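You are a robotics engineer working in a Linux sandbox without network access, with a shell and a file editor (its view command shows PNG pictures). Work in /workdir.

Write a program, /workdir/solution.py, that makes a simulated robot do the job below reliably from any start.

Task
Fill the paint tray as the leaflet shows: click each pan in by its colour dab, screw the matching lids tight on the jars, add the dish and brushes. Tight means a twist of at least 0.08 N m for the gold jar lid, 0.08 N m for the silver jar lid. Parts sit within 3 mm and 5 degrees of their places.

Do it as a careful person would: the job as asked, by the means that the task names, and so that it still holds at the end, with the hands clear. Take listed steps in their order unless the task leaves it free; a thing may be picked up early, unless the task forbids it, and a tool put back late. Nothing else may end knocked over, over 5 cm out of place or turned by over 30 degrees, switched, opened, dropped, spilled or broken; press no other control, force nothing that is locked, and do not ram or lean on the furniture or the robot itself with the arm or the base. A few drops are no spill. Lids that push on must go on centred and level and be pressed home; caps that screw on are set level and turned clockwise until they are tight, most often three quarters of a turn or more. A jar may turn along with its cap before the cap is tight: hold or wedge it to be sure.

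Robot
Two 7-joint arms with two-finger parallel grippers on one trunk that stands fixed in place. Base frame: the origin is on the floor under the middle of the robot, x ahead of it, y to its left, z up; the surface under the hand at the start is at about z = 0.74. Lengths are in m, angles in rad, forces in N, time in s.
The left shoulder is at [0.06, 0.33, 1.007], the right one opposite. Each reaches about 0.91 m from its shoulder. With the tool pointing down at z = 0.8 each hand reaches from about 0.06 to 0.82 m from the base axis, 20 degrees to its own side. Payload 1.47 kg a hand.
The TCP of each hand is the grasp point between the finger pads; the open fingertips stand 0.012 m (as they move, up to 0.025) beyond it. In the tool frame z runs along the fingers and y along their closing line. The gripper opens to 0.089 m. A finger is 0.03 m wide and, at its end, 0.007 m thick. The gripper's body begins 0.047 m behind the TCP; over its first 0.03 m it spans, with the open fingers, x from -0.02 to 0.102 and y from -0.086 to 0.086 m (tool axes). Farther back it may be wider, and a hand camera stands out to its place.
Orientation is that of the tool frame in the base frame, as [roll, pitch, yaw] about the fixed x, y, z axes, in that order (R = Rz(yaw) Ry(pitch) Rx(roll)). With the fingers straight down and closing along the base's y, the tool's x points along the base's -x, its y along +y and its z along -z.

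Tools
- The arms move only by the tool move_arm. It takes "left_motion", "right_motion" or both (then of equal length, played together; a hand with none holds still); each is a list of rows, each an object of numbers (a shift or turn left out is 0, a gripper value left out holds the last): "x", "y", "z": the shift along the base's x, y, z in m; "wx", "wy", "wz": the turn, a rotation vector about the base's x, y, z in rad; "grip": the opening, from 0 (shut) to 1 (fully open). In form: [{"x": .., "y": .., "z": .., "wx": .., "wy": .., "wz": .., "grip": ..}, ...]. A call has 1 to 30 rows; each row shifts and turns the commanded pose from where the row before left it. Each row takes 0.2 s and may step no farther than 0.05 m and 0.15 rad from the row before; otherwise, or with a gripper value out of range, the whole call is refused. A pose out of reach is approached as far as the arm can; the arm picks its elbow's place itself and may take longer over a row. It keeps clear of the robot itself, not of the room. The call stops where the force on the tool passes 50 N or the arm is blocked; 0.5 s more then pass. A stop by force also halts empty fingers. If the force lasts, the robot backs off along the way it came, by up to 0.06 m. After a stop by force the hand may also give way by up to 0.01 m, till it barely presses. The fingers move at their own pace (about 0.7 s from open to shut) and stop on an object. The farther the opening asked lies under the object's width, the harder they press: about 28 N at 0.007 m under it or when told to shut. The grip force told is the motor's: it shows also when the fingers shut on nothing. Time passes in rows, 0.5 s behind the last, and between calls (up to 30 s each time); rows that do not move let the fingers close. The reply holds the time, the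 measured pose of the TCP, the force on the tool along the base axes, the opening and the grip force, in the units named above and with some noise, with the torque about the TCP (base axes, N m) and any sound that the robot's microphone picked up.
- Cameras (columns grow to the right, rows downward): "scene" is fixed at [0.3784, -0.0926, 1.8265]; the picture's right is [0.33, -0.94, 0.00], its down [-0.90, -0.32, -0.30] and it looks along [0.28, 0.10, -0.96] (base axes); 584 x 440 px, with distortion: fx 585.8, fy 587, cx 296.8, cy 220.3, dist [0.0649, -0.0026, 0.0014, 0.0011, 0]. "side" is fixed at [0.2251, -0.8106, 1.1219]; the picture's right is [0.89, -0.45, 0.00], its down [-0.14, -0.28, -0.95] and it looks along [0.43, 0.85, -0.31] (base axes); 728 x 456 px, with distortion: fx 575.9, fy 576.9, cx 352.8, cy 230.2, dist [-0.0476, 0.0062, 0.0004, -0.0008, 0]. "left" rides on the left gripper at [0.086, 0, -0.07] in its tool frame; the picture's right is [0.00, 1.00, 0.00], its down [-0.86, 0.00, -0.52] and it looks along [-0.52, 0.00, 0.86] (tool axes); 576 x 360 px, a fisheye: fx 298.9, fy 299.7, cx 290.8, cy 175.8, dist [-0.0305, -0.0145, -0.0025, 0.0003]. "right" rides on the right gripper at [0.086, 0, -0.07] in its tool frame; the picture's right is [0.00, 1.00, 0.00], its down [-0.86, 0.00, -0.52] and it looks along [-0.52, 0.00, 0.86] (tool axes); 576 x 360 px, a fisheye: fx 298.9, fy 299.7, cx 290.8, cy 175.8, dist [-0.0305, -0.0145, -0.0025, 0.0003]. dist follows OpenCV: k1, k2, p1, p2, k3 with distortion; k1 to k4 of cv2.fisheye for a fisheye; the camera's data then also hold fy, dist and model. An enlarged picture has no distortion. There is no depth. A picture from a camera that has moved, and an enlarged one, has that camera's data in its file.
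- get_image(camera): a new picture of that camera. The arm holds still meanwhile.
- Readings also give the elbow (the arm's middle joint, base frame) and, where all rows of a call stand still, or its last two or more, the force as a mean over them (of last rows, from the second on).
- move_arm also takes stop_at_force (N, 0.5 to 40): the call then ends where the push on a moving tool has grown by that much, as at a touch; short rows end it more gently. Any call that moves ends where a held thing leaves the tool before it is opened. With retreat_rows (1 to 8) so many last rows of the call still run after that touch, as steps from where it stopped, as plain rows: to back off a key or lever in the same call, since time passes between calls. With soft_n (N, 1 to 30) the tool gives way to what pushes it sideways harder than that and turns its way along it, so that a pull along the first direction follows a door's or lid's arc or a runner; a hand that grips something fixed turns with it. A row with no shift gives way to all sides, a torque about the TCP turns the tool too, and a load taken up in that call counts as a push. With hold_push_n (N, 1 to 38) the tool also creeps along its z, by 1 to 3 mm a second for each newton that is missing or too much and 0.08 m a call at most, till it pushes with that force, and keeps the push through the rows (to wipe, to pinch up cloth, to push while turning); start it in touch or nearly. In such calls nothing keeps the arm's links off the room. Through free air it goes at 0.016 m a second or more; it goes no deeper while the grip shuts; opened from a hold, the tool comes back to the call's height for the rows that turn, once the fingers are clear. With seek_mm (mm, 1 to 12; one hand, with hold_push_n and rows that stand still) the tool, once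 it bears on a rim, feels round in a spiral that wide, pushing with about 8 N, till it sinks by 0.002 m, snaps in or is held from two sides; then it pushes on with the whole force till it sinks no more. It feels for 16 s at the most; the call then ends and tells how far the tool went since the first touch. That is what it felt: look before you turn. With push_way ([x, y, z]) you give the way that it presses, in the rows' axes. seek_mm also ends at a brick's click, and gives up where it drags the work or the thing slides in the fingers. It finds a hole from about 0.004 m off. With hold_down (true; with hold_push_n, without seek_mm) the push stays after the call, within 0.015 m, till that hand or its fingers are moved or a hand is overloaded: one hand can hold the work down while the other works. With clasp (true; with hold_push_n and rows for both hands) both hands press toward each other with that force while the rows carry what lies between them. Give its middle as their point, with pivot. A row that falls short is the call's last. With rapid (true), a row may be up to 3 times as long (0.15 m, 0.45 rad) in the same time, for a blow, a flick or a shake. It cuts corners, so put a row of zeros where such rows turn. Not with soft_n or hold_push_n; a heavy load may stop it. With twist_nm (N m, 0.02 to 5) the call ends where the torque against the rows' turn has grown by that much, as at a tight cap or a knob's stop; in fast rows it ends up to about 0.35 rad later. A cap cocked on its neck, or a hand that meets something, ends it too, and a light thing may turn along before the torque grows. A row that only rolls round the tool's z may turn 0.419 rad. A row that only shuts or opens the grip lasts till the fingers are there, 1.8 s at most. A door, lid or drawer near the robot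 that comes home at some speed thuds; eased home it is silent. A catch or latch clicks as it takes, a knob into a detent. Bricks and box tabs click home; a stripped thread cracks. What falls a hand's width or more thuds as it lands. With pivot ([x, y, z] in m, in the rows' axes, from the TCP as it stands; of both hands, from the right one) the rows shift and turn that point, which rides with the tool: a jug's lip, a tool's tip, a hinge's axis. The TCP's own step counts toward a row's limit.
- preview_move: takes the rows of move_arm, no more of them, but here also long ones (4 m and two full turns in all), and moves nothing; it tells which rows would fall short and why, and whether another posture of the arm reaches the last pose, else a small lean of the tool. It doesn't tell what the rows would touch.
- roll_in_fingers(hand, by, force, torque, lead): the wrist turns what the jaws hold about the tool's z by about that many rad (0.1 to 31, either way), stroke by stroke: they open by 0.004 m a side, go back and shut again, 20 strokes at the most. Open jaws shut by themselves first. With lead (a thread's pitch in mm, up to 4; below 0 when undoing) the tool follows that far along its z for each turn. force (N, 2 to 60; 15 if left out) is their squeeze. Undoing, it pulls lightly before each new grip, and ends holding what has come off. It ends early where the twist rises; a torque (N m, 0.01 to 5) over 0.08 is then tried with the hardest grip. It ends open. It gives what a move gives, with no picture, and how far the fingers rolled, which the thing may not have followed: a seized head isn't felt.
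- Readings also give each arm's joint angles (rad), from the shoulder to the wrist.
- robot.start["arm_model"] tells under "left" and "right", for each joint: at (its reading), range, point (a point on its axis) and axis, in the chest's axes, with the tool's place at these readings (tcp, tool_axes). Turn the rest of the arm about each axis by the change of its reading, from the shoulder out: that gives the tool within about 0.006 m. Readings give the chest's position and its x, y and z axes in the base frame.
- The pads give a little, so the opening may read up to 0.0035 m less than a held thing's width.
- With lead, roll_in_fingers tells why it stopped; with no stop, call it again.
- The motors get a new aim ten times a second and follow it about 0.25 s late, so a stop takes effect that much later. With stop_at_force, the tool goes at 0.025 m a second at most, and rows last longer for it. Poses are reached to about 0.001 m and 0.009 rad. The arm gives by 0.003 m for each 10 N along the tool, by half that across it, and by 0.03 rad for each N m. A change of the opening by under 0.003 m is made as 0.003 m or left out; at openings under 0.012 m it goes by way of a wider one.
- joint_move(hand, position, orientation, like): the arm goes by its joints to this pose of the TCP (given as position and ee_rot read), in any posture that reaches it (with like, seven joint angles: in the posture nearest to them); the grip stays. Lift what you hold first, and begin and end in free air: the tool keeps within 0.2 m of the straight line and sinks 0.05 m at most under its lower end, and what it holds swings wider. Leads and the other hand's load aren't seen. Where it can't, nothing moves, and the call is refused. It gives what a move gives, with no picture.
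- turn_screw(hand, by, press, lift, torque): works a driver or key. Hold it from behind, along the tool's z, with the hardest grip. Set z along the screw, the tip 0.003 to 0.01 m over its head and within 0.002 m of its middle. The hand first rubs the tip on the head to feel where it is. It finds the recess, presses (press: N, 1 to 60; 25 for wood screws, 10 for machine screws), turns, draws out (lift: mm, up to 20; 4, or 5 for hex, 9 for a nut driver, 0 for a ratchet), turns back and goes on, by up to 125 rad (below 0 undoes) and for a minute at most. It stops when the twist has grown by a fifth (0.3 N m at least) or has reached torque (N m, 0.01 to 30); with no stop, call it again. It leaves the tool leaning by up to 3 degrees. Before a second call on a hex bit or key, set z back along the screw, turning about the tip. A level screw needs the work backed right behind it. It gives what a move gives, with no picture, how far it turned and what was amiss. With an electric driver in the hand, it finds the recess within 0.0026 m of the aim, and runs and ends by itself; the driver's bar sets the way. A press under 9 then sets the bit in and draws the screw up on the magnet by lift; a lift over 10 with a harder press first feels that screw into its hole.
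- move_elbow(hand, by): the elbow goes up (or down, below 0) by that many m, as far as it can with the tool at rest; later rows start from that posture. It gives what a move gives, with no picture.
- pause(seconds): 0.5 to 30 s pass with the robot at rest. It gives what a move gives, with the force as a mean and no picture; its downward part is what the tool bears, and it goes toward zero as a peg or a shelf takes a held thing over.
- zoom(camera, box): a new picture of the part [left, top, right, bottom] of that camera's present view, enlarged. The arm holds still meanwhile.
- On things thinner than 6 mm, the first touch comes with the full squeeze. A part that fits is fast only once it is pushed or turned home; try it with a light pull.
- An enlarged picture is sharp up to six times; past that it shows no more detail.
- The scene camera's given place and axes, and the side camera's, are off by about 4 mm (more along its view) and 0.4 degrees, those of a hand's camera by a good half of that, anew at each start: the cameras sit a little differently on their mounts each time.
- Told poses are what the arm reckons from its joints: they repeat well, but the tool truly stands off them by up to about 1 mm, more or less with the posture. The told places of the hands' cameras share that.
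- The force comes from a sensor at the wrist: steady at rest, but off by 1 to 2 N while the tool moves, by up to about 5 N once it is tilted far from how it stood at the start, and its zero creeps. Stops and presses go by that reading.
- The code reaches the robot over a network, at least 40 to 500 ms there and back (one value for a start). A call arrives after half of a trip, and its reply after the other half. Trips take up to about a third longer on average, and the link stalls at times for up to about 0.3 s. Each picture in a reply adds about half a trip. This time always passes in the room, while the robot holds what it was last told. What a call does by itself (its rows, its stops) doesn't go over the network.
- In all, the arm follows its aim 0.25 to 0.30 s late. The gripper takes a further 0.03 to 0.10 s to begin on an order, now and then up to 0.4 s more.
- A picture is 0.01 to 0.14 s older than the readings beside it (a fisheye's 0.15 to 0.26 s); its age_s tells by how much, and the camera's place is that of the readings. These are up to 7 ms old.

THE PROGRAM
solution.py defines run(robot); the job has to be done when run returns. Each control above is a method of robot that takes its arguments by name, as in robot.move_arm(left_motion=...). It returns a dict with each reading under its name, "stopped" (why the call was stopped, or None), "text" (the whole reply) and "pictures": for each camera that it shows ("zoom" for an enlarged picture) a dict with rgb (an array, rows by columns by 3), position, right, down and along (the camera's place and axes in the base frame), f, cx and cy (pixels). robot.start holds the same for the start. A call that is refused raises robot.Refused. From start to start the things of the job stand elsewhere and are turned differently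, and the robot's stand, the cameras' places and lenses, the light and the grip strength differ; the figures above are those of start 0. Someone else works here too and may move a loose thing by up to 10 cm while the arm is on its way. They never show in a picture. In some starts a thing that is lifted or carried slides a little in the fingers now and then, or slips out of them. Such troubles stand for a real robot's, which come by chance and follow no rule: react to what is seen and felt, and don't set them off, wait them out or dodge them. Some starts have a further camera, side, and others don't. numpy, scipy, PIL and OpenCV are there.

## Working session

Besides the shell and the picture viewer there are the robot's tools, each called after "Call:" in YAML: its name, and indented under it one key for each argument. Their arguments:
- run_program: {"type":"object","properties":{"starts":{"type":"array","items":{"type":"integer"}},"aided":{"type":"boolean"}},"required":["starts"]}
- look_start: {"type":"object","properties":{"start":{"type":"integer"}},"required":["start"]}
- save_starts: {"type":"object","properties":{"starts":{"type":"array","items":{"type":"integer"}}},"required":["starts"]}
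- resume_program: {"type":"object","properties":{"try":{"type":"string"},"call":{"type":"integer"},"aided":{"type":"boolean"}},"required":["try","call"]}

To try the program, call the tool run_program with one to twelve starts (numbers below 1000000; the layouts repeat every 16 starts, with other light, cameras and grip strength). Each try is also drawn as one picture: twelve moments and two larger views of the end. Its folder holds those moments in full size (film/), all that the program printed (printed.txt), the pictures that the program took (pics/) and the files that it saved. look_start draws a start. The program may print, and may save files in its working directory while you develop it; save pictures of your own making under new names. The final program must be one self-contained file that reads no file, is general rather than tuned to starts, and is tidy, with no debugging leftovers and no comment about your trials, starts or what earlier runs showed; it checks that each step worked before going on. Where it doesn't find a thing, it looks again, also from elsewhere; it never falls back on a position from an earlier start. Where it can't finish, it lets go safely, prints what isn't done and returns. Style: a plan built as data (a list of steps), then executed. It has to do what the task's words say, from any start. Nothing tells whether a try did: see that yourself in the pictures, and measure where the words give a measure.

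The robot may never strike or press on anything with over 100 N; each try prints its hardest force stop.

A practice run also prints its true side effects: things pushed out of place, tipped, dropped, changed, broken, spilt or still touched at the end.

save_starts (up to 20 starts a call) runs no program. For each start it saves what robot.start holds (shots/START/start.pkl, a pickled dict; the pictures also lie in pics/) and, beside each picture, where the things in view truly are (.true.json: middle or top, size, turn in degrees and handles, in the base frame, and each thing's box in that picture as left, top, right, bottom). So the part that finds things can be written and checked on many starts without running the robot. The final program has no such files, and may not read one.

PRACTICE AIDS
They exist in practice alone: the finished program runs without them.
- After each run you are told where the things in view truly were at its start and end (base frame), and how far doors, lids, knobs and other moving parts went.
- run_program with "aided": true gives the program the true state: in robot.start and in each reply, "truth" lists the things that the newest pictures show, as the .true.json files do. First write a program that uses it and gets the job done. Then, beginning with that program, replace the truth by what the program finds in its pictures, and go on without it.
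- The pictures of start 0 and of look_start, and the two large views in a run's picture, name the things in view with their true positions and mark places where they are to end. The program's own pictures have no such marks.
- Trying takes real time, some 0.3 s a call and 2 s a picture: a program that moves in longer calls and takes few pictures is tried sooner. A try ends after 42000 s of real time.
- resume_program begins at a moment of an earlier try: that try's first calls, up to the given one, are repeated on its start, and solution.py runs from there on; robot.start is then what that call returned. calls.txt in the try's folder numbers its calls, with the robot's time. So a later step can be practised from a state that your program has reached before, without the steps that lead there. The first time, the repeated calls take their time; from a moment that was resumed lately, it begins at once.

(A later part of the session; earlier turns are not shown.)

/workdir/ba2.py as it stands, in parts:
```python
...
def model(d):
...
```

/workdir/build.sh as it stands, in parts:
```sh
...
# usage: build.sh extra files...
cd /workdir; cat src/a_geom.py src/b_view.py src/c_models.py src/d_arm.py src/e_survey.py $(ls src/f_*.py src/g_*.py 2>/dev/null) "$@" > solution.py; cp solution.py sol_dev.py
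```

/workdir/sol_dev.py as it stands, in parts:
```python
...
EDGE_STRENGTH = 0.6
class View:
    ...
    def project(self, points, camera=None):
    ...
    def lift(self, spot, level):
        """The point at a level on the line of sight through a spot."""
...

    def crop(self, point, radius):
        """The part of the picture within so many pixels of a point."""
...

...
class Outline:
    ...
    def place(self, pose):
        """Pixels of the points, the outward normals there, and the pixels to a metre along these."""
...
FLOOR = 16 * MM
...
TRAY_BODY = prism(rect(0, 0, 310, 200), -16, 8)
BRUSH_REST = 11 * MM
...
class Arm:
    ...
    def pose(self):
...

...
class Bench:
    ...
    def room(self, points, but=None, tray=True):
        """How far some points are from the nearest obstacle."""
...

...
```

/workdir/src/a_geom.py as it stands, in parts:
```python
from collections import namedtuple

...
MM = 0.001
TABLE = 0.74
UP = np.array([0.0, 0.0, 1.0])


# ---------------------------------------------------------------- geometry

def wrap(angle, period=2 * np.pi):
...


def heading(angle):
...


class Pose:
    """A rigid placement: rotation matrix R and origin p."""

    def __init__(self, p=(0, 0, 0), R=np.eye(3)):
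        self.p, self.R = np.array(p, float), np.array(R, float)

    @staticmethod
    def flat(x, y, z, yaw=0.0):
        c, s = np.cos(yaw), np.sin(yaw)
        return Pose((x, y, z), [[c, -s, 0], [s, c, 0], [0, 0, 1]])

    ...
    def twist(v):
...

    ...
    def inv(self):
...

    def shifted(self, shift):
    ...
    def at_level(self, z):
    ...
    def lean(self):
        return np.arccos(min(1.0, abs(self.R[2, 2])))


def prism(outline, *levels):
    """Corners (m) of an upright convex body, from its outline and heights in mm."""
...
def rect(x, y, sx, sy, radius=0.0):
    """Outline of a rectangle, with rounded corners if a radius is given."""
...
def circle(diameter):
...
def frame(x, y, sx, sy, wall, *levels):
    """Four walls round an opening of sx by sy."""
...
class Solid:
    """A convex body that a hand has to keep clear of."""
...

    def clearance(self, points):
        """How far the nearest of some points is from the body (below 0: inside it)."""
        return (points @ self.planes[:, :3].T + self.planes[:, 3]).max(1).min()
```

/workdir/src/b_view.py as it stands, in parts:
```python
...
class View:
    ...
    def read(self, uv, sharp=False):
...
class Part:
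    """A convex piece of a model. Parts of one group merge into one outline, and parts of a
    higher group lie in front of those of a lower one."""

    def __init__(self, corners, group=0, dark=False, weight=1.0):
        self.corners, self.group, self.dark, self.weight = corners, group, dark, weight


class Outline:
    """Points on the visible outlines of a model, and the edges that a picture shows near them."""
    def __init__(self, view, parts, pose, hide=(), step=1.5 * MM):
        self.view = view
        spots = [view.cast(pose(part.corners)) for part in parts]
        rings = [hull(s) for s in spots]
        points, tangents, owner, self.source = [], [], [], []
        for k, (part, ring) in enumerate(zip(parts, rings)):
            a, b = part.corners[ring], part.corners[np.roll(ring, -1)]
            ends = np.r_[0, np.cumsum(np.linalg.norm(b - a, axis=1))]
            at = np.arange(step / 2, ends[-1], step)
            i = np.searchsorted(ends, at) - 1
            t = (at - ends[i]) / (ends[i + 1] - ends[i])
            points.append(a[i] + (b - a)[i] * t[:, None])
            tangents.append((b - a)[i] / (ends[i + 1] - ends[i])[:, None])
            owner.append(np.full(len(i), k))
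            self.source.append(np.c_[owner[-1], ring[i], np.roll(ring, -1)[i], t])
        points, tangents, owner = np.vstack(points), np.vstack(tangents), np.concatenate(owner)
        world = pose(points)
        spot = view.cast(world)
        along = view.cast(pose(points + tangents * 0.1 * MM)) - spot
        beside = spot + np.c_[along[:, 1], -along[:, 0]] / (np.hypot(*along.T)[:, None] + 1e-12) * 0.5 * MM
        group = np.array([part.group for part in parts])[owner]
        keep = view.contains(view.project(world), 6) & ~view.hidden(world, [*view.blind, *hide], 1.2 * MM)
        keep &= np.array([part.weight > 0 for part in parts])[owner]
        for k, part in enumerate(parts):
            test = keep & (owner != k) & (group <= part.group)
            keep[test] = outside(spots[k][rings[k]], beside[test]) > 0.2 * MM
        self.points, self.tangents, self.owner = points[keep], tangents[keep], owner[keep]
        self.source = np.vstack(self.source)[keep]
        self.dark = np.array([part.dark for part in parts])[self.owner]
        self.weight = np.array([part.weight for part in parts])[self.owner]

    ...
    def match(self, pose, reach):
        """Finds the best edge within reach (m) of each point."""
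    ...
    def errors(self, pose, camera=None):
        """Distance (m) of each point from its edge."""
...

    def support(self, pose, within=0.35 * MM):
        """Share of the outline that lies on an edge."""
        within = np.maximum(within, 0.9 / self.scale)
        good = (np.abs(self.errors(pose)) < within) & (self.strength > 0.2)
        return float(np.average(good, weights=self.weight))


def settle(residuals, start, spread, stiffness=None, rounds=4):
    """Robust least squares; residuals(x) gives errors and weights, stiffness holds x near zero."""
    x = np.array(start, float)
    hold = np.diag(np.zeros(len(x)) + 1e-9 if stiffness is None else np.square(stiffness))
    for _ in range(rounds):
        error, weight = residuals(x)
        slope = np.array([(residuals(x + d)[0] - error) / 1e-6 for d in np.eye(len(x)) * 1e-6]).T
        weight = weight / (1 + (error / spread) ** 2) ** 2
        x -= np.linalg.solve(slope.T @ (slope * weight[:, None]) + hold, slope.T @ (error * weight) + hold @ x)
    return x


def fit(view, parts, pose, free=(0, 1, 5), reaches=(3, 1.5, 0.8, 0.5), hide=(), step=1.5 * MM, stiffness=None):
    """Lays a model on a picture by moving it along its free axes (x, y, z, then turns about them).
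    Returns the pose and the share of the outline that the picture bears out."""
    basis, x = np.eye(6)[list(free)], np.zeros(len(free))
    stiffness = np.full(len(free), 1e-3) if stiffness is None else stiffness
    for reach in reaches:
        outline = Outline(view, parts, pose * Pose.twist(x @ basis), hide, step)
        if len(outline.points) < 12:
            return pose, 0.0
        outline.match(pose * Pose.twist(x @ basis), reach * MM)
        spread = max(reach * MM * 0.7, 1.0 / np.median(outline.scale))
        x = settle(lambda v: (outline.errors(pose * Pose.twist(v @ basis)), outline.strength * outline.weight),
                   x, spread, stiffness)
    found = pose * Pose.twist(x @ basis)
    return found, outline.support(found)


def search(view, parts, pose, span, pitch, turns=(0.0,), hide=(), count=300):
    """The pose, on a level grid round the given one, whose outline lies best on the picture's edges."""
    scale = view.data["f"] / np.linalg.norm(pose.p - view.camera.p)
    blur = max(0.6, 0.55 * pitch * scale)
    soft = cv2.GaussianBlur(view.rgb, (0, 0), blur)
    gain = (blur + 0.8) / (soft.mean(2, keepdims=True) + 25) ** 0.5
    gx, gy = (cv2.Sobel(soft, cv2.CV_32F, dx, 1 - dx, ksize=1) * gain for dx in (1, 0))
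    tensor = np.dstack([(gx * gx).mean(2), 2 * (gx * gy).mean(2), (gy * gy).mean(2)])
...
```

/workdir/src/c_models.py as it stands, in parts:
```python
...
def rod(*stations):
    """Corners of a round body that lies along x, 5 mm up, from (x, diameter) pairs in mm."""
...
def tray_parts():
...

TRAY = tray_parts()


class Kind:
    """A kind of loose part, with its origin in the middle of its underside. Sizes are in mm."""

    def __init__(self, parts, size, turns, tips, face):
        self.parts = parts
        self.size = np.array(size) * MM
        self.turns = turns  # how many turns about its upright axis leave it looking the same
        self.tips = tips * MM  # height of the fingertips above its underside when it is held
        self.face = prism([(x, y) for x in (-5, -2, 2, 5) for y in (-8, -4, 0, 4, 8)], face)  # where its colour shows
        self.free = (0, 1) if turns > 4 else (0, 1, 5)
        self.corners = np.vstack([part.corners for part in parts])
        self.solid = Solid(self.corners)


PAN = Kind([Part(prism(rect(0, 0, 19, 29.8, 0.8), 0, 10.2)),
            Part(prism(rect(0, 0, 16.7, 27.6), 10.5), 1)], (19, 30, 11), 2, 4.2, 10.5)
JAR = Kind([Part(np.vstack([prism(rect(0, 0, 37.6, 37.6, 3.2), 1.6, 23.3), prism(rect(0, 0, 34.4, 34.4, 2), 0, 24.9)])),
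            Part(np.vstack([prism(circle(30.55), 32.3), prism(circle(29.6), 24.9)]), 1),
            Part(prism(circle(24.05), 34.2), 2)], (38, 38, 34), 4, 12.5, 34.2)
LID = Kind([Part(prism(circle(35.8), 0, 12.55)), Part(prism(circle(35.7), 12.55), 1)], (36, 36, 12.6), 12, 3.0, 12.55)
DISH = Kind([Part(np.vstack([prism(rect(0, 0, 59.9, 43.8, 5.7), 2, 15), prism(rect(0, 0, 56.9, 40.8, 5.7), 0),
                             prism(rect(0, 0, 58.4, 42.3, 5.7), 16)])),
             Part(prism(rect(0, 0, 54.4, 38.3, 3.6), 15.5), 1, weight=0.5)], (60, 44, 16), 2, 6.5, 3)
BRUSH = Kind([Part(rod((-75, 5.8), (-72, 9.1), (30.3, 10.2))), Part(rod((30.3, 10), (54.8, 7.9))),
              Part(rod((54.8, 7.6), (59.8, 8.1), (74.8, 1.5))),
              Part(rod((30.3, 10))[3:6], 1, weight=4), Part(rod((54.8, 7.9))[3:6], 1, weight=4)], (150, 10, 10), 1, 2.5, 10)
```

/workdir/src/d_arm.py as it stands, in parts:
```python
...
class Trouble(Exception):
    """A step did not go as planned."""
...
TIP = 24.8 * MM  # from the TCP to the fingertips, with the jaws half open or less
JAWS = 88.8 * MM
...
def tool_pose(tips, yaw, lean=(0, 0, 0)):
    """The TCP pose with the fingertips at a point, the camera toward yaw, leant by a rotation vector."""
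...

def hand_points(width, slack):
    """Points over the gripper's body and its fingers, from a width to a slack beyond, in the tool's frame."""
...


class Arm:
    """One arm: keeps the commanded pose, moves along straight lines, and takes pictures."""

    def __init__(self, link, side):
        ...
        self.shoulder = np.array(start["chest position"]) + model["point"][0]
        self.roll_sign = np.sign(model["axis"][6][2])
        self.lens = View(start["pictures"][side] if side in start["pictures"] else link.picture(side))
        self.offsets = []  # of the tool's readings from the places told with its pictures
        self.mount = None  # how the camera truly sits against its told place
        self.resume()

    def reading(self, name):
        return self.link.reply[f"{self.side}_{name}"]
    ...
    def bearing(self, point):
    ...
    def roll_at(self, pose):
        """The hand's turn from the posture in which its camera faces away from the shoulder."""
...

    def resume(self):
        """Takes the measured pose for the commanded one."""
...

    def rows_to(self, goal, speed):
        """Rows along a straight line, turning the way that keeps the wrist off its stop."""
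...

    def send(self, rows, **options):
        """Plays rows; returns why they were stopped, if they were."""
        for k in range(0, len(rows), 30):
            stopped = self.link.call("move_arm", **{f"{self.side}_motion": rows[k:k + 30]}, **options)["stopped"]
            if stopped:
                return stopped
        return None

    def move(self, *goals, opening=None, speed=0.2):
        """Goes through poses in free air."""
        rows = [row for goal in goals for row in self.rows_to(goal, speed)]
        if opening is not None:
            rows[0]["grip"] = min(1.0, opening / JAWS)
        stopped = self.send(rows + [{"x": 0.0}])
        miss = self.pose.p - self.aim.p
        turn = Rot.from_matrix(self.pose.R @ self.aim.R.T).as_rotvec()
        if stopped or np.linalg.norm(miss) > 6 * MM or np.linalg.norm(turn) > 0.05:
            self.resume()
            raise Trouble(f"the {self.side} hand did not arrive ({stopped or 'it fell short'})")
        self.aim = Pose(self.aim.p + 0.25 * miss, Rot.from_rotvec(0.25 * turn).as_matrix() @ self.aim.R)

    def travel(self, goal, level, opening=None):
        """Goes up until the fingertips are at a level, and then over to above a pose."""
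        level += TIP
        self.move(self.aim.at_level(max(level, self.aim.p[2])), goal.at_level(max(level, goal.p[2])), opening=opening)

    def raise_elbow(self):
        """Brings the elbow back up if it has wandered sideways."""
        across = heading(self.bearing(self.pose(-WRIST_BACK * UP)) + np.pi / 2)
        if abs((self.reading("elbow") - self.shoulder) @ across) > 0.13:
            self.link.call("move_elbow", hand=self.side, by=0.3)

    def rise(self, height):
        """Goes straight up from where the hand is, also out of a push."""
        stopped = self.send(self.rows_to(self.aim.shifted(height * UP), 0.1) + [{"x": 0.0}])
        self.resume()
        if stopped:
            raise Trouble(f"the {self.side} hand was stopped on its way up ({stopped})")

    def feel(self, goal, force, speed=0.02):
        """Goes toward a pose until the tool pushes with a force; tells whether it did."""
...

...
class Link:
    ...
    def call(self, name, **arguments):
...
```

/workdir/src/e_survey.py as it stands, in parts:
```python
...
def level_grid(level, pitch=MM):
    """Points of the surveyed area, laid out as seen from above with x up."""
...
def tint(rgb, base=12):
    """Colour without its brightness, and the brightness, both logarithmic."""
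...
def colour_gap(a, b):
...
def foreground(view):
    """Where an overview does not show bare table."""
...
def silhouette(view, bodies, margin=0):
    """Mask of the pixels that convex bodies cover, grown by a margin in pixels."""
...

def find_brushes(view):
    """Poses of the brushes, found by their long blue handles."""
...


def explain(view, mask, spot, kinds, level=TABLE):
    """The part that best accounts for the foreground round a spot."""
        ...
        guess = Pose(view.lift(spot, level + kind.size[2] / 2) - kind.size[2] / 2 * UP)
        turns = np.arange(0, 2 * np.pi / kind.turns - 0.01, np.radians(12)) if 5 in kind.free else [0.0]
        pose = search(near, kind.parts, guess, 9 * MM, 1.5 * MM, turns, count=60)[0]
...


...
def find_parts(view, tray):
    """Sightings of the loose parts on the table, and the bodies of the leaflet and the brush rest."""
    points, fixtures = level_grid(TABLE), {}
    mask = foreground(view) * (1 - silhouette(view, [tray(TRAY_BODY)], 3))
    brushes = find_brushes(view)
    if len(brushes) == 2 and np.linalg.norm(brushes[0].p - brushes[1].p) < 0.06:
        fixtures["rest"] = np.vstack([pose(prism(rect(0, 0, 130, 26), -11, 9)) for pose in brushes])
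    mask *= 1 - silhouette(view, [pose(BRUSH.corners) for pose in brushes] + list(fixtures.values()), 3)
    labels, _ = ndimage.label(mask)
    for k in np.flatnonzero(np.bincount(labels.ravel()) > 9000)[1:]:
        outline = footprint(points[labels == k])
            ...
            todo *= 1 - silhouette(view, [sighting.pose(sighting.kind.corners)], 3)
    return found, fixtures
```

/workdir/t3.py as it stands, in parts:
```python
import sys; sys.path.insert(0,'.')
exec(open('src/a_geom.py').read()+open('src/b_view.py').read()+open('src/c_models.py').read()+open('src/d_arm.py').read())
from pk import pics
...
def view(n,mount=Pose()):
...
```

View /workdir/v/a.png

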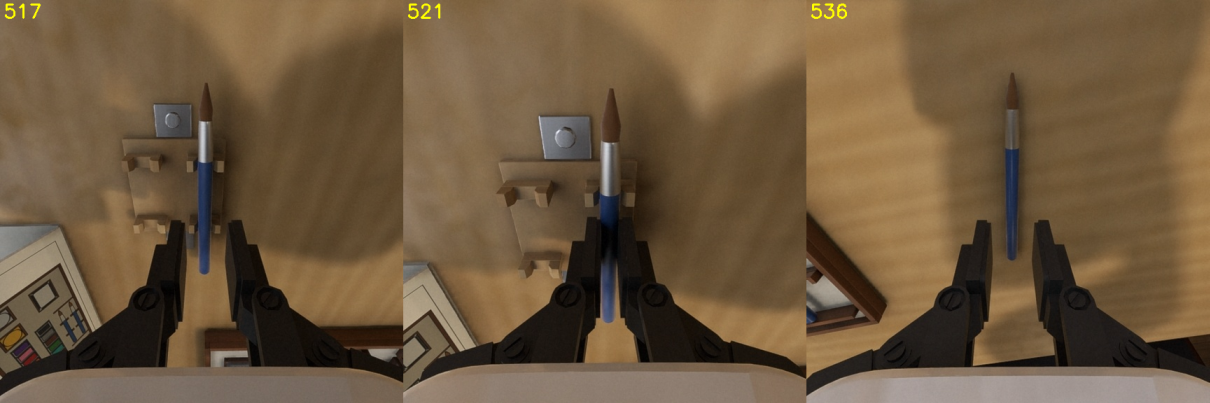

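```bash
cd /workdir; mkdir -p old; cp -r src old/src_v1; python - <<'E'
import re
def sub(fn, a, b, n=1):
    s=open(fn).read(); assert s.count(a)>=1, (fn,a); s=s.replace(a,b) if n==0 else s.replace(a,b,n); open(fn,'w').write(s)
A='src/a_geom.py'; B='src/b_view.py'; C='src/c_models.py'; E='src/e_survey.py'
sub(A,"from collections import namedtuple","from collections import Counter, namedtuple")
sub(A,'''UP = np.array([0.0, 0.0, 1.0])
''','''UP = np.array([0.0, 0.0, 1.0])
FREE = np.eye(6)  # ways to move a model: along its x, y and z, and about them
LEVEL = FREE[[0, 1, 5]]
''')
sub(A,'''class Pose:
''','''def unit(vector):
    return vector / (np.linalg.norm(vector) + 1e-12)


def grid(*lines):
    """All combinations of some rows of numbers."""
    return np.stack(np.meshgrid(*lines, indexing="ij"), -1).reshape(-1, len(lines))


class Pose:
''')
sub(A,"        return np.arccos(min(1.0, abs(self.R[2, 2])))","        return np.arccos(np.clip(self.R[2, 2], -1, 1))")
sub(A,'''    def clearance(self, points):
        """How far the nearest of some points is from the body (below 0: inside it)."""
        return (points @ self.planes[:, :3].T + self.planes[:, 3]).max(1).min()
''','''    def distances(self, points):
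        return (points @ self.planes[:, :3].T + self.planes[:, 3]).max(1)

    def clearance(self, points):
        """How far the nearest of some points is from the body (below 0: inside it)."""
        return self.distances(points).min()


class Blocks:
    """A body made of boxes that lie along its axes."""

    def __init__(self, bodies):
        self.low, self.high = np.array([b.min(0) for b in bodies]), np.array([b.max(0) for b in bodies])

    def clearance(self, points, within=0.06):
        gaps = np.maximum(self.low - points.max(0), points.min(0) - self.high).max(1)
        near = gaps < min(within, max(gaps.min(), 0.0) + 5 * MM)
        if not near.any():
            return within
        return np.maximum(self.low[near] - points[:, None], points[:, None] - self.high[near]).max(2).min()
''')
sub(B,'''    """A convex piece of a model. Parts of one group merge into one outline, and parts of a
    higher group lie in front of those of a lower one."""

    def __init__(self, corners, group=0, dark=False, weight=1.0):
        self.corners, self.group, self.dark, self.weight = corners, group, dark, weight
''','''    """A convex piece of a model. Parts of one group merge into one outline; seen from above,
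    parts of a higher group lie in front of those of a lower one, and behind them from below."""

    def __init__(self, corners, group=0, dark=False, weight=1.0):
        self.corners, self.group, self.dark, self.weight = corners, group, dark, weight
        self.flat = np.ptp(corners[:, 2]) < MM
''')
sub(B,'''        self.view = view
        spots =''','''        self.view = view
        side = np.sign(pose.inv()(view.camera.p)[2] - parts[0].corners[:, 2].mean())
        parts = [part for part in parts if not (part.flat and part.group * side < 0)]
        spots =''')
sub(B,"points, tangents, owner, self.source = [], [], [], []","points, tangents, owner = [], [], []")
sub(B,"            self.source.append(np.c_[owner[-1], ring[i], np.roll(ring, -1)[i], t])\n","")
sub(B,"        self.source = np.vstack(self.source)[keep]\n","")
sub(B,"group = np.array([part.group for part in parts])[owner]","group = np.array([part.group * side for part in parts])[owner]")
sub(B,"(group <= part.group)","(group <= part.group * side)")
sub(B,'''        self.points, self.tangents, self.owner = points[keep], tangents[keep], owner[keep]
        self.dark = np.array([part.dark for part in parts])[self.owner]
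        self.weight = np.array([part.weight for part in parts])[self.owner]
''','''        self.points, self.tangents = points[keep], tangents[keep]
        self.dark = np.array([part.dark for part in parts])[owner[keep]]
        self.weight = np.array([part.weight for part in parts])[owner[keep]]
''')
s=open(B).read()
i=s.index('    def support(self'); j=s.index('def settle(')
s=s[:i]+'''    def confirmed(self, pose, within=0.35 * MM):
        """Which points lie on an edge."""
        return (np.abs(self.errors(pose)) < np.maximum(within, 0.9 / self.scale)) & (self.strength > 0.2)


'''+s[j:]
i=s.index('def fit('); j=s.index('def search(')
s=s[:i]+'''def fit(views, parts, pose, free=LEVEL, reaches=(3, 1.5, 0.8, 0.5), hide=(), step=1.5 * MM):
    """Lays a model on one or more views by moving it in its free ways.
    Returns the pose and the share of the outline that the views bear out."""
    x = np.zeros(len(free))

    def residuals(x):
        trial = pose * Pose.twist(x @ free)
        return (np.concatenate([outline.errors(trial) for outline in outlines]),
                np.concatenate([outline.strength * outline.weight for outline in outlines]))

    for reach in reaches:
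        found = pose * Pose.twist(x @ free)
        outlines = [Outline(view, parts, found, hide, step) for view in (views if isinstance(views, list) else [views])]
        outlines = [outline for outline in outlines if len(outline.points) >= 12]
        if not outlines:
            return pose, 0.0
        for outline in outlines:
            outline.match(found, reach * MM)
        x = settle(residuals, x, max(reach * MM * 0.7, 1.0 / np.median(outlines[0].scale)), np.full(len(free), 1e-3))
    found = pose * Pose.twist(x @ free)
    return found, float(np.average(np.concatenate([outline.confirmed(found) for outline in outlines]),
                                   weights=np.concatenate([outline.weight for outline in outlines])))


'''+s[j:]
open(B,'w').write(s)

s=open(C).read()
i=s.index('class Kind:')
s=s[:i]+'''class Kind:
    """A kind of loose part, with its origin in the middle of its underside. Sizes are in mm."""

    def __init__(self, parts, size, turns, tips, face, core):
        self.parts = parts
        self.size = np.array(size) * MM
        self.middle = self.size[2] / 2 * UP
        self.turns = turns  # how many turns about its upright axis leave it looking the same
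        self.round = turns > 4
        self.free = LEVEL[:2] if self.round else LEVEL
        self.tips = tips * MM  # height of the fingertips above its underside when it is held
        self.face = prism(grid((-5, -2, 2, 5), (-8, -4, 0, 4, 8)), face)  # where its colour shows
        self.core = grid(*(np.linspace(*ends, 9) for ends in core)) * MM  # what the fingers can pinch
        self.corners = np.vstack([part.corners for part in parts])
        self.solid = Solid(self.corners)
        cloud = grid(*(np.linspace(a, b, 15) for a, b in zip(self.corners.min(0), self.corners.max(0))))
        self.skin = np.vstack([self.corners, cloud[np.abs(self.solid.distances(cloud)) < 0.7 * MM]])


PAN = Kind([Part(prism(rect(0, 0, 19, 29.8, 0.8), 0, 10.2)),
            Part(prism(rect(0, 0, 16.7, 27.6), 10.5), 1), Part(prism(rect(0, 0, 19, 29.8, 0.8), 0), -1)],
           size=(19, 30, 11), turns=2, tips=4.2, face=10.5, core=((-9, 9), (-14, 14), (0.5, 9.5)))
JAR = Kind([Part(np.vstack([prism(rect(0, 0, 37.6, 37.6, 3.2), 1.6, 23.3), prism(rect(0, 0, 34.4, 34.4, 2), 0, 24.9)])),
            Part(np.vstack([prism(circle(30.55), 32.3), prism(circle(29.6), 24.9)]), 1),
            Part(prism(circle(24.05), 34.2), 2), Part(prism(rect(0, 0, 36, 36, 2.6), 0.5), -1, weight=0.5)],
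           size=(38, 38, 34), turns=4, tips=12.5, face=34.2, core=((-15, 15), (-15, 15), (2, 23)))
LID = Kind([Part(prism(circle(35.8), 0, 12.55)), Part(prism(circle(35.7), 12.55), 1),
            Part(prism(circle(35.8), 0), -1), Part(prism(circle(31), 0), -2)],
           size=(36, 36, 12.6), turns=12, tips=3.0, face=12.55, core=((-4, 4), (-4, 4), (0.5, 12)))
DISH = Kind([Part(np.vstack([prism(rect(0, 0, 59.9, 43.8, 5.7), 2, 15), prism(rect(0, 0, 56.9, 40.8, 5.7), 0),
                             prism(rect(0, 0, 58.4, 42.3, 5.7), 16)])),
             Part(prism(rect(0, 0, 54.4, 38.3, 3.6), 15.5), 1, weight=0.5),
             Part(prism(rect(0, 0, 58.4, 42.3, 5.7), 0.6), -1, weight=0.5)],
            size=(60, 44, 16), turns=2, tips=6.5, face=3, core=((-24, 24), (-16, 16), (2, 15)))
BRUSH = Kind([Part(rod((-75, 5.8), (-72, 9.1), (30.3, 10.2))), Part(rod((30.3, 10), (54.8, 7.9))),
              Part(rod((54.8, 7.6), (59.8, 8.1), (74.8, 1.5))),
              Part(rod((30.3, 10))[3:6], 1, weight=4), Part(rod((54.8, 7.9))[3:6], 1, weight=4)],
             size=(150, 10, 10), turns=1, tips=2.5, face=10, core=((-48, 40), (-1, 1), (3.5, 5.5)))


'''
s=s.replace("TRAY = tray_parts()\n","TRAY = tray_parts()\nTRAY_BLOCKS = Blocks([part.corners for part in TRAY if not part.flat] + [prism(rect(0, 0, 310, 200), -16, 0)])\n")
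open(C,'w').write(s)
sub(E,"if 5 in kind.free else [0.0]","")
sub(E,"turns = np.arange(0, 2 * np.pi / kind.turns - 0.01, np.radians(12)) ","turns = [0.0] if kind.round else np.arange(0, 2 * np.pi / kind.turns - 0.01, np.radians(12))")
E
grep -n "turns =" src/e_survey.py; cat t2.py | head -50; cat truth.py | head -30
```

```text
117:        turns = [0.0] if kind.round else np.arange(0, 2 * np.pi / kind.turns - 0.01, np.radians(12))
import pickle,time,sys,os
os.system('./build.sh')
from sol_dev import *
from truth import truth
from mont import mont
N={PAN:'pan',JAR:'jar',LID:'lid',DISH:'dish',BRUSH:'brush'}
for s in (17,18,19,22,26,28):
  for cam in sys.argv[1:]:
    o=pickle.load(open(f'runs/015_start{s}/over.pkl','rb'))[cam]; v=View(o); T=truth(s%16)
    t=time.time(); tray,sup=find_tray(v); t1=time.time(); found,large=find_parts(v,tray); t2=time.time()
    off=tray.p-T['tray'][0]
    print(s,cam,'tray',np.round(off[:2]*1000,1),round(np.degrees(wrap(tray.yaw-T['tray'][1])),1),round(sup,2),'t',round(t1-t,1),round(t2-t1,1),'large',list(large))
    for k in N:
        print('   ',N[k],' '.join('%s%.0f'%('%.2f/'%f[2] if len(f)>2 else '',min(np.hypot(*(f[1].p-off-c)[:2]) for c,_ in T.values())*1000) for f in found if f[0] is k))
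    pans=[f for f in found if f[0] is PAN]
    pc=np.array([v.colour(f[1](prism([(x,y) for x in (-5,-2,2,5) for y in (-10,-5,0,5,10)],10.5))) for f in pans])
    dc=np.array([v.colour(tray(prism([(x+a,y+b) for a in (-6,-3,0,3,6) for b in (-2,0,2)],0))) for x,y in DABS])
    C=np.nan_to_num(colour_gap(dc[:,None],pc[None]),nan=9); i,j=linear_sum_assignment(C); C2=C.copy(); C2[i,j]=9
    print('    match',np.round(C[i,j],2),'\n    next ',np.round(C2.min(1)[i],2))
import json,glob,numpy as np
def truth(i):
    d={}
    for f in glob.glob(f'shots/{i}/pics/*.true.json'):
        for t in json.load(open(f))['things']: d[(t['name'],tuple(t['centre']))]=t
    out={}
    for (n,c),t in sorted(d.items()):
        n=n.replace(' paint pan','').replace('paint ','').replace(' wax','').replace('mixing ','').replace('blue paintbrush','brush')
        if n in out: n+='2'
        out[n]=(np.array(c),np.radians(t['yaw']))
    return out
```

```bash
cd /workdir; python - <<'E'
def sub(fn, a, b, n=1):
    s=open(fn).read(); assert s.count(a)>=1, (fn,a); s=s.replace(a,b) if n==0 else s.replace(a,b,n); open(fn,'w').write(s)
def cut(fn, a, b, new):
    s=open(fn).read(); i=s.index(a); j=s.index(b,i) if b else len(s); open(fn,'w').write(s[:i]+new+s[j:])
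A='src/a_geom.py'; D='src/d_arm.py'; E='src/e_survey.py'
sub(A,"from collections import Counter, namedtuple\n","from collections import Counter, namedtuple\nfrom functools import lru_cache\n")
cut(A,"    def clearance(self, points, within=0.06):",None,'''    def clearance(self, points, within=0.1):
        near = np.maximum(self.low - points.max(0), points.min(0) - self.high).max(1) < within
        gaps = np.maximum(self.low[near] - points[:, None], points[:, None] - self.high[near])
        return gaps.max(2).min(initial=within)


''')
cut(D,"def hand_points(","class Arm:",'''@lru_cache(maxsize=None)
def hand_points(width, slack):
    """Points over the gripper's body and its fingers, from a width to a slack beyond, in the tool's frame."""
    inner = width / MM / 2
    fingers = [(x, k * (inner + share * (slack / MM + 7 + back / 4)), TIP / MM - back) for back in (0, 4, 9, 15, 23, 33, 45)
               for x in range(-15, 16, 5 if back else 3) for k in (-1, 1) for share in np.linspace(0, 1, 3 if back else 5)]
    body = [grid((-20, 40, 102), range(-86, 87, 43), (-47, -77)), grid([118], (-25, 25), [-65]),
            grid([-45], (-40, 0, 40), (-105, -150))]
    return np.vstack([fingers, *body]) * MM


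def on_approach(tool, level):
    """The pose at a level from which a hand comes down on a pose without sweeping its fingers sideways."""
    way = UP - tool.R[:, 1] * tool.R[2, 1]
    return tool.shifted(way * (level - tool.p[2]) / way[2])


''')
sub(D,'''        self.roll_sign = np.sign(model["axis"][6][2])
''','''        self.base_sign, self.roll_sign = np.sign(model["axis"][0][2]), np.sign(model["axis"][6][2])
''')
sub(D,'''        self.resume()

    def reading''','''        self.resume(anew=True)

    def reading''')
cut(D,"    def resume(self):","    def rows_to",'''    def resume(self, anew=False):
        """Takes the measured pose for the commanded one; anew, also the wrist's turn."""
        self.aim = self.pose
        near = self.roll_sign * self.reading("joint angles")[6] if anew else self.roll
        self.roll = near + wrap(self.roll_at(self.aim) - near)

''')
cut(D,"    def send(self","    def feel(",'''    def send(self, rows, **options):
        """Plays rows; returns why they were stopped, if they were."""
        for k in range(0, len(rows), 30):
            stopped = self.link.call("move_arm", **{f"{self.side}_motion": rows[k:k + 30]}, **options)["stopped"]
            if stopped and "left the tool" in stopped:
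                self.resume()
                raise Trouble(f"it slipped out of the {self.side} hand")
            if stopped:
                return stopped
        return None

    def move(self, *goals, opening=None, speed=0.2):
        """Goes through poses in free air, and back again if the arm falls short of the last."""
        turning_point, first = goals[-2] if len(goals) > 1 else self.aim, self.roll
        rows = [row for goal in goals for row in self.rows_to(goal, speed)]
        if opening is not None:
            rows[0]["grip"] = min(1.0, opening / JAWS)
        stopped = self.send(rows + [{"x": 0.0}])
        miss = self.pose.p - self.aim.p
        turn = Rot.from_matrix(self.pose.R @ self.aim.R.T).as_rotvec()
        if stopped or np.linalg.norm(miss) > 6 * MM or np.linalg.norm(turn) > 0.05:
            self.roll = (first + self.roll) / 2
            self.resume()
            if not stopped:
                self.send(self.rows_to(turning_point, speed))
                self.resume()
            self.tangled = True
            raise Trouble(f"the {self.side} hand did not arrive ({stopped or 'it fell short'})")
        self.aim = Pose(self.aim.p + 0.25 * miss, Rot.from_rotvec(0.25 * turn).as_matrix() @ self.aim.R)

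    def travel(self, goal, level, **options):
        """Goes up to a level, and then over to above a pose."""
        self.move(self.aim.at_level(max(level, self.aim.p[2])), goal.at_level(max(level, goal.p[2])), **options)

    def unwind(self):
        """Brings the arm back to its plain posture, elbow up, if its joints have wound away from that."""
        joints = self.reading("joint angles")
        if self.tangled or max(abs(joints[0] - self.base_sign * self.bearing(self.pose.p)), abs(joints[2]), abs(joints[4])) > 1.7:
            ready = tool_pose([0.48, 0.8 * self.shoulder[1], TABLE + 0.17], 0.0)
            for goal in (self.aim.at_level(ready.p[2]), Pose(ready.p, self.aim.R)):
                self.send(self.rows_to(goal, 0.2))
                self.resume()
            self.link.call("joint_move", hand=self.side, position=ready.p.tolist(), orientation=[np.pi, 0.0, 0.0],
                           like=[0.0, 0.0, 0.0, 2.0, 0.0, 1.1, 0.0])
            self.resume(anew=True)
            self.tangled = False

    def rise(self, height):
        """Goes straight up from where the hand is, also out of a push."""
        stopped = self.send(self.rows_to(self.aim.shifted(height * UP), 0.1) + [{"x": 0.0}])
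        self.resume()
        if stopped:
            raise Trouble(f"the {self.side} hand was stopped on its way up ({stopped})")

''')
sub(D,'''        self.mount = None  # how the camera truly sits against its told place
''','''        self.mount = None  # how the camera truly sits against its told place
        self.tangled = False  # whether a move has failed since the arm was last in its plain posture
''')

# survey
cut(E,"def find_brushes(view):","def explain(",'''def find_brushes(view, allowed):
    """Poses of the brushes in a part of an overview, found by their long blue handles."""
    hue = tint(view.smooth)[0]
    labels, _ = ndimage.label((hue[..., 2] - hue[..., 0] > 0.25) & allowed)
    points, found = level_grid(TABLE), []
    for k, window in enumerate(ndimage.find_objects(labels)):
        spots = points[window][labels[window] == k + 1]
        if len(spots) < 300 or np.hypot(*labels[window].shape) < 70:
            continue
        middle = view.lift(spots.mean(0), TABLE + BRUSH_REST + 5 * MM) - 5 * MM * UP
        spread, axes = np.linalg.eigh(np.cov(spots[:, :2].T))
        if spread[0] < (6 * MM) ** 2:
            yaw = np.arctan2(axes[1, 1], axes[0, 1])
            ways = [Pose.flat(*(middle + 22 * MM * heading(a)), a) for a in (yaw, yaw + np.pi)]
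            ways = [search(view.crop(way.p, 110), BRUSH.parts, way, 5 * MM, MM) for way in ways]
            pose, support = fit(view, BRUSH.parts, max(ways, key=lambda way: way[1])[0], reaches=(2, 1))
            if support > 0.4:
                found.append(pose)
    return found


def find_rest(brushes):
    """The plate and the two bars of the brush rest, if two brushes lie on it side by side."""
    if len(brushes) != 2 or np.abs((brushes[0].inv() * brushes[1]).p * [8, 1, 0]).max() > 0.06:
        return {}
    shapes = {"rest": prism(rect(0, 0, 130, 32), -11, -4),
              "first bar": prism(rect(-26, 0, 9, 26), -11, 8), "second bar": prism(rect(26, 0, 9, 26), -11, 8)}
    return {name: np.vstack([pose(shape) for pose in brushes]) for name, shape in shapes.items()}


''')
sub(E,'''    """Sightings of the loose parts on the table, and the bodies of the leaflet and the brush rest."""
    points, fixtures = level_grid(TABLE), {}
    mask = foreground(view) * (1 - silhouette(view, [tray(TRAY_BODY)], 3))
    brushes = find_brushes(view)
    if len(brushes) == 2 and np.linalg.norm(brushes[0].p - brushes[1].p) < 0.06:
        fixtures["rest"] = np.vstack([pose(prism(rect(0, 0, 130, 26), -11, 9)) for pose in brushes])
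    mask *= 1 - silhouette(view, [pose(BRUSH.corners) for pose in brushes] + list(fixtures.values()), 3)
    labels, _ = ndimage.label(mask)
''','''    """Sightings of the loose parts on the table, the bodies of the fixtures, and a mask of all that lies loose."""
    points, off_tray = level_grid(TABLE), 1 - silhouette(view, [tray(TRAY_BODY)], 3)
    brushes = find_brushes(view, off_tray > 0)
    fixtures = find_rest(brushes)
    loose = foreground(view) * off_tray
    handles = silhouette(view, [pose(BRUSH.corners) for pose in brushes], 3)
    mask = loose * (1 - handles) * (1 - silhouette(view, fixtures.values(), 3))
    labels, _ = ndimage.label(mask)
''')
sub(E,"    return found, fixtures\n","    return found, fixtures, mask | loose * handles\n")
open('src/e_track.py','w').write('''# ---------------------------------------------------------------- parts that have gone astray

Overview = namedtuple("Overview", "view tray loose placed")
NEUTRAL = 0.4  # the evidence of an edge that speaks neither for nor against a pose


def tray_changes(now, then, added):
    """How much each pixel of the tray differs between two overviews. `added` lists the pose,
    kind and colour of the parts that were placed between them."""
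    view = now.view
    inside = silhouette(view, [now.tray(TRAY_BODY)], 2)
    window = ndimage.find_objects(inside)[0]
    spots = level_grid(TABLE)[window]
    spots = view.camera.p + (spots - view.camera.p) * (1 - (FLOOR + 4 * MM) / (view.camera.p[2] - TABLE))
    before = then.view.read(then.view.project((then.tray * now.tray.inv())(spots)))
    before *= np.median((view.smooth[window] + 1) / (before + 1), (0, 1))
    for pose, kind, colour in added:
        inside[silhouette(view, [pose(kind.corners)], 3) > 0] = 0
    for pose, kind, colour in added:
        if kind is PAN:
            paint = silhouette(view, [pose(prism(rect(0, 0, 13, 24), 10.5))])
            inside |= paint
            before[ndimage.maximum_filter(paint, 5)[window] > 0] = colour
    gaps = [colour_gap(view.smooth[window], np.roll(before, shift, (0, 1))) for shift in grid(*[range(-1, 2)] * 2)]
    changes = np.zeros(inside.shape, np.float32)
    changes[window] = np.clip(np.min(gaps, 0) / 0.12 - 0.6, 0, 1)
    return changes * inside


def blobs(evidence, kind, hint, count=3):
    """Spots of an overview about which evidence of a part gathers, the likeliest first."""
    points = level_grid(TABLE)
    density = cv2.GaussianBlur(evidence, (0, 0), min(8.0, kind.size[:2].mean() / MM / 4))
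    nearness = 0.5 + 0.5 * np.exp(-np.linalg.norm((points - hint)[..., :2], axis=2) / 0.08)
    for _ in range(count):
        peak = np.unravel_index((np.minimum(density, 0.6) * nearness + 0.01 * density).argmax(), density.shape)
        near = np.linalg.norm(points - points[peak], axis=2) < np.linalg.norm(kind.size)
        if density[peak] > 0.06:
            labels = ndimage.label((density > 0.3 * density[peak]) & near)[0]
            yield points[labels == labels[peak]].mean(0)
            density[ndimage.maximum_filter(labels == labels[peak], 11)] = 0


class EdgeMap:
    """The edges of a view by direction and place, finely and in coarse cells. Those of known things are neutral."""

    def __init__(self, view, known, cell, spot):
        scale = view.data["f"] / np.linalg.norm(spot - view.camera.p)
        self.view, self.cell = view, max(1, round(cell * scale))
        gain = (view.smooth.mean(2, keepdims=True) + 25) ** -0.5
        gx, gy = (cv2.Sobel(view.smooth, cv2.CV_32F, dx, 1 - dx, ksize=1) * gain for dx in (1, 0))
        slopes = np.array([np.sqrt(((gx * np.cos(a) + gy * np.sin(a)) ** 2).mean(2)) for a in np.arange(8) * np.pi / 8])
        fine = np.clip((slopes - np.roll(slopes, 4, 0)) / EDGE_STRENGTH - 0.4, 0, 1)
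        ridge = slopes >= 0.8 * ndimage.maximum_filter(slopes, (1, 5, 5))
        spoken_for = np.zeros(fine.shape, bool)
        for parts, pose in known:
            spoken_for[self.cells(Outline(view, parts, pose, step=0.5 * MM), pose)] = True
        width = 2 * round(0.8 * MM * scale) + 1
        fine = np.where(ndimage.maximum_filter(spoken_for, (3, width, width), mode="wrap"), NEUTRAL, 1) * fine * ridge
        self.fine = ndimage.maximum_filter(fine, (1, 3, 3)) - NEUTRAL
        coarse = ndimage.uniform_filter(ndimage.maximum_filter(fine, (1, self.cell + 2, self.cell + 2)), (1, self.cell, self.cell))
        coarse = np.where(silhouette(view, view.blind, 4), 0, coarse - NEUTRAL)
        self.coarse = coarse[:, self.cell // 2::self.cell, self.cell // 2::self.cell].astype(np.float32)

    @staticmethod
    def cells(outline, pose):
        """Direction, row and column of each point of an outline."""
        uv, normal, _ = outline.place(pose)
        return (np.round(np.arctan2(normal[:, 1], normal[:, 0]) / np.pi * 8).astype(int) % 8, *uv.round().astype(int).T[::-1])

    def evidence(self, parts, pose):
        outline = Outline(self.view, parts, pose, step=0.7 * MM)
        return (self.fine[self.cells(outline, pose)] * outline.weight).sum() * 0.7 * MM

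    def rough_evidence(self, parts, pose, moves, step):
        """The evidence for a pose after each of some moves, which are given in pixels."""
        outline = Outline(self.view, parts, pose, step=step)
        if len(outline.points) == 0:
            return 0.0
        moves = (moves / self.cell).round().astype(int)
        reach = np.abs(moves).max() + 1
        padded = np.pad(self.coarse, ((0, 0), (reach, reach), (reach, reach)))
        windows = np.lib.stride_tricks.sliding_window_view(padded, (2 * reach, 2 * reach), (1, 2))
        way, row, column = self.cells(outline, pose)
        total = np.tensordot(outline.weight, windows[way, row // self.cell, column // self.cell], 1)
        return total[moves[:, 1] + reach, moves[:, 0] + reach] * step


def attitudes(kind):
    """Rotations that cover all the ways in which a part may lie."""
    if kind is BRUSH:
        angles = grid(np.arange(0, 360, 5), (-18, -12, -6, 0, 6, 12, 18), [0])
    else:
        ups = [(tilt, spin) for tilt in range(0, 181, 18)
               for spin in np.arange(0, 360 / kind.turns, 90 / max(1, round(5 * np.sin(np.radians(tilt)))))]
        angles = [(yaw, tilt, spin) for tilt, spin in ups if spin == 0 or (tilt % 180 and not kind.round)
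                  for yaw in range(0, 360 if tilt % 180 else 360 // kind.turns, 15)]
    return Rot.from_euler("ZYZ", angles, degrees=True).as_matrix()


def plain(kind, pose):
    """The same pose, with a round part spun so that its y axis is level."""
    axis, middle = pose.R[:, 0 if kind is BRUSH else 2], pose(kind.middle)
    y = unit(np.cross(UP, axis) + [0, 1e-9, 0])
    R = np.c_[axis, y, np.cross(axis, y)] if kind is BRUSH else np.c_[np.cross(y, axis), y, axis] if kind.round else pose.R
    return Pose(middle - R @ kind.middle, R)


def find_in_space(views, kind, low, high, known, room):
    """The pose of a part that lies anyhow near the line between two points, and the evidence for it.
    room(points) tells how far points are from everything else."""
    radius = np.linalg.norm(kind.size) / 2
    cell, span, centre = np.clip(radius / 10, 1.8 * MM, 2.8 * MM), 12 * MM + radius / 4, (low + high) / 2
    maps = [EdgeMap(view, known, cell, centre) for view in views]
    candidates = []
    for share in (1 / 6, 1 / 2, 5 / 6):
        anchor, line = low + (high - low) * share, np.arange(-span, span, cell)
        shifts = grid(line, line, np.arange(-1 / 6, 1 / 6, cell / (high - low)[2])) @ [[1, 0, 0], [0, 1, 0], high - low]
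        moves = [view.project(anchor + shifts) - view.project(anchor) for view in views]
        for R in attitudes(kind):
            pose = Pose(anchor - R @ kind.middle, R)
            above = shifts[:, 2] > TABLE - cell - pose(kind.corners)[:, 2].min()
            if above.any():
                scores = above * sum(m.rough_evidence(kind.parts, pose, d, 1.3 * cell) + 1 for m, d in zip(maps, moves))
                candidates.append((scores.max(), pose.shifted(shifts[scores.argmax()])))

    def refined(pose, reaches):
        pose = plain(kind, fit(views, kind.parts, pose, FREE, reaches, step=cell / 1.5)[0])
        amiss = max(0.0, abs(room(pose(kind.skin))) / MM - 1.5)
        return sum(m.evidence(kind.parts, pose) for m in maps) / len(maps) / radius - min(0.15 * amiss, 0.8), pose

    def best(found, count):
        return [pose for _, pose in sorted(found, key=lambda item: -item[0])[:count]]

    poses = best([refined(pose, (cell / MM * 1.3, 1.2)) for pose in best(candidates, 50)], 6)
    flips = [Pose(kind.middle) * Pose.twist(np.pi * turn) * Pose(-kind.middle) for turn in (0 * FREE[0], FREE[3], FREE[5])]
    return max((refined(pose * flip, (2, 1, 0.6)) for pose in poses for flip in flips), key=lambda item: item[0])[::-1]


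''')
E
sed -i 's#src/e_survey.py#src/e_survey.py src/e_track.py#' build.sh; cat build.sh
```

```text
#!/bin/bash
# usage: build.sh extra files...
cd /workdir; cat src/a_geom.py src/b_view.py src/c_models.py src/d_arm.py src/e_survey.py src/e_track.py $(ls src/f_*.py src/g_*.py 2>/dev/null) "$@" > solution.py; cp solution.py sol_dev.py
```

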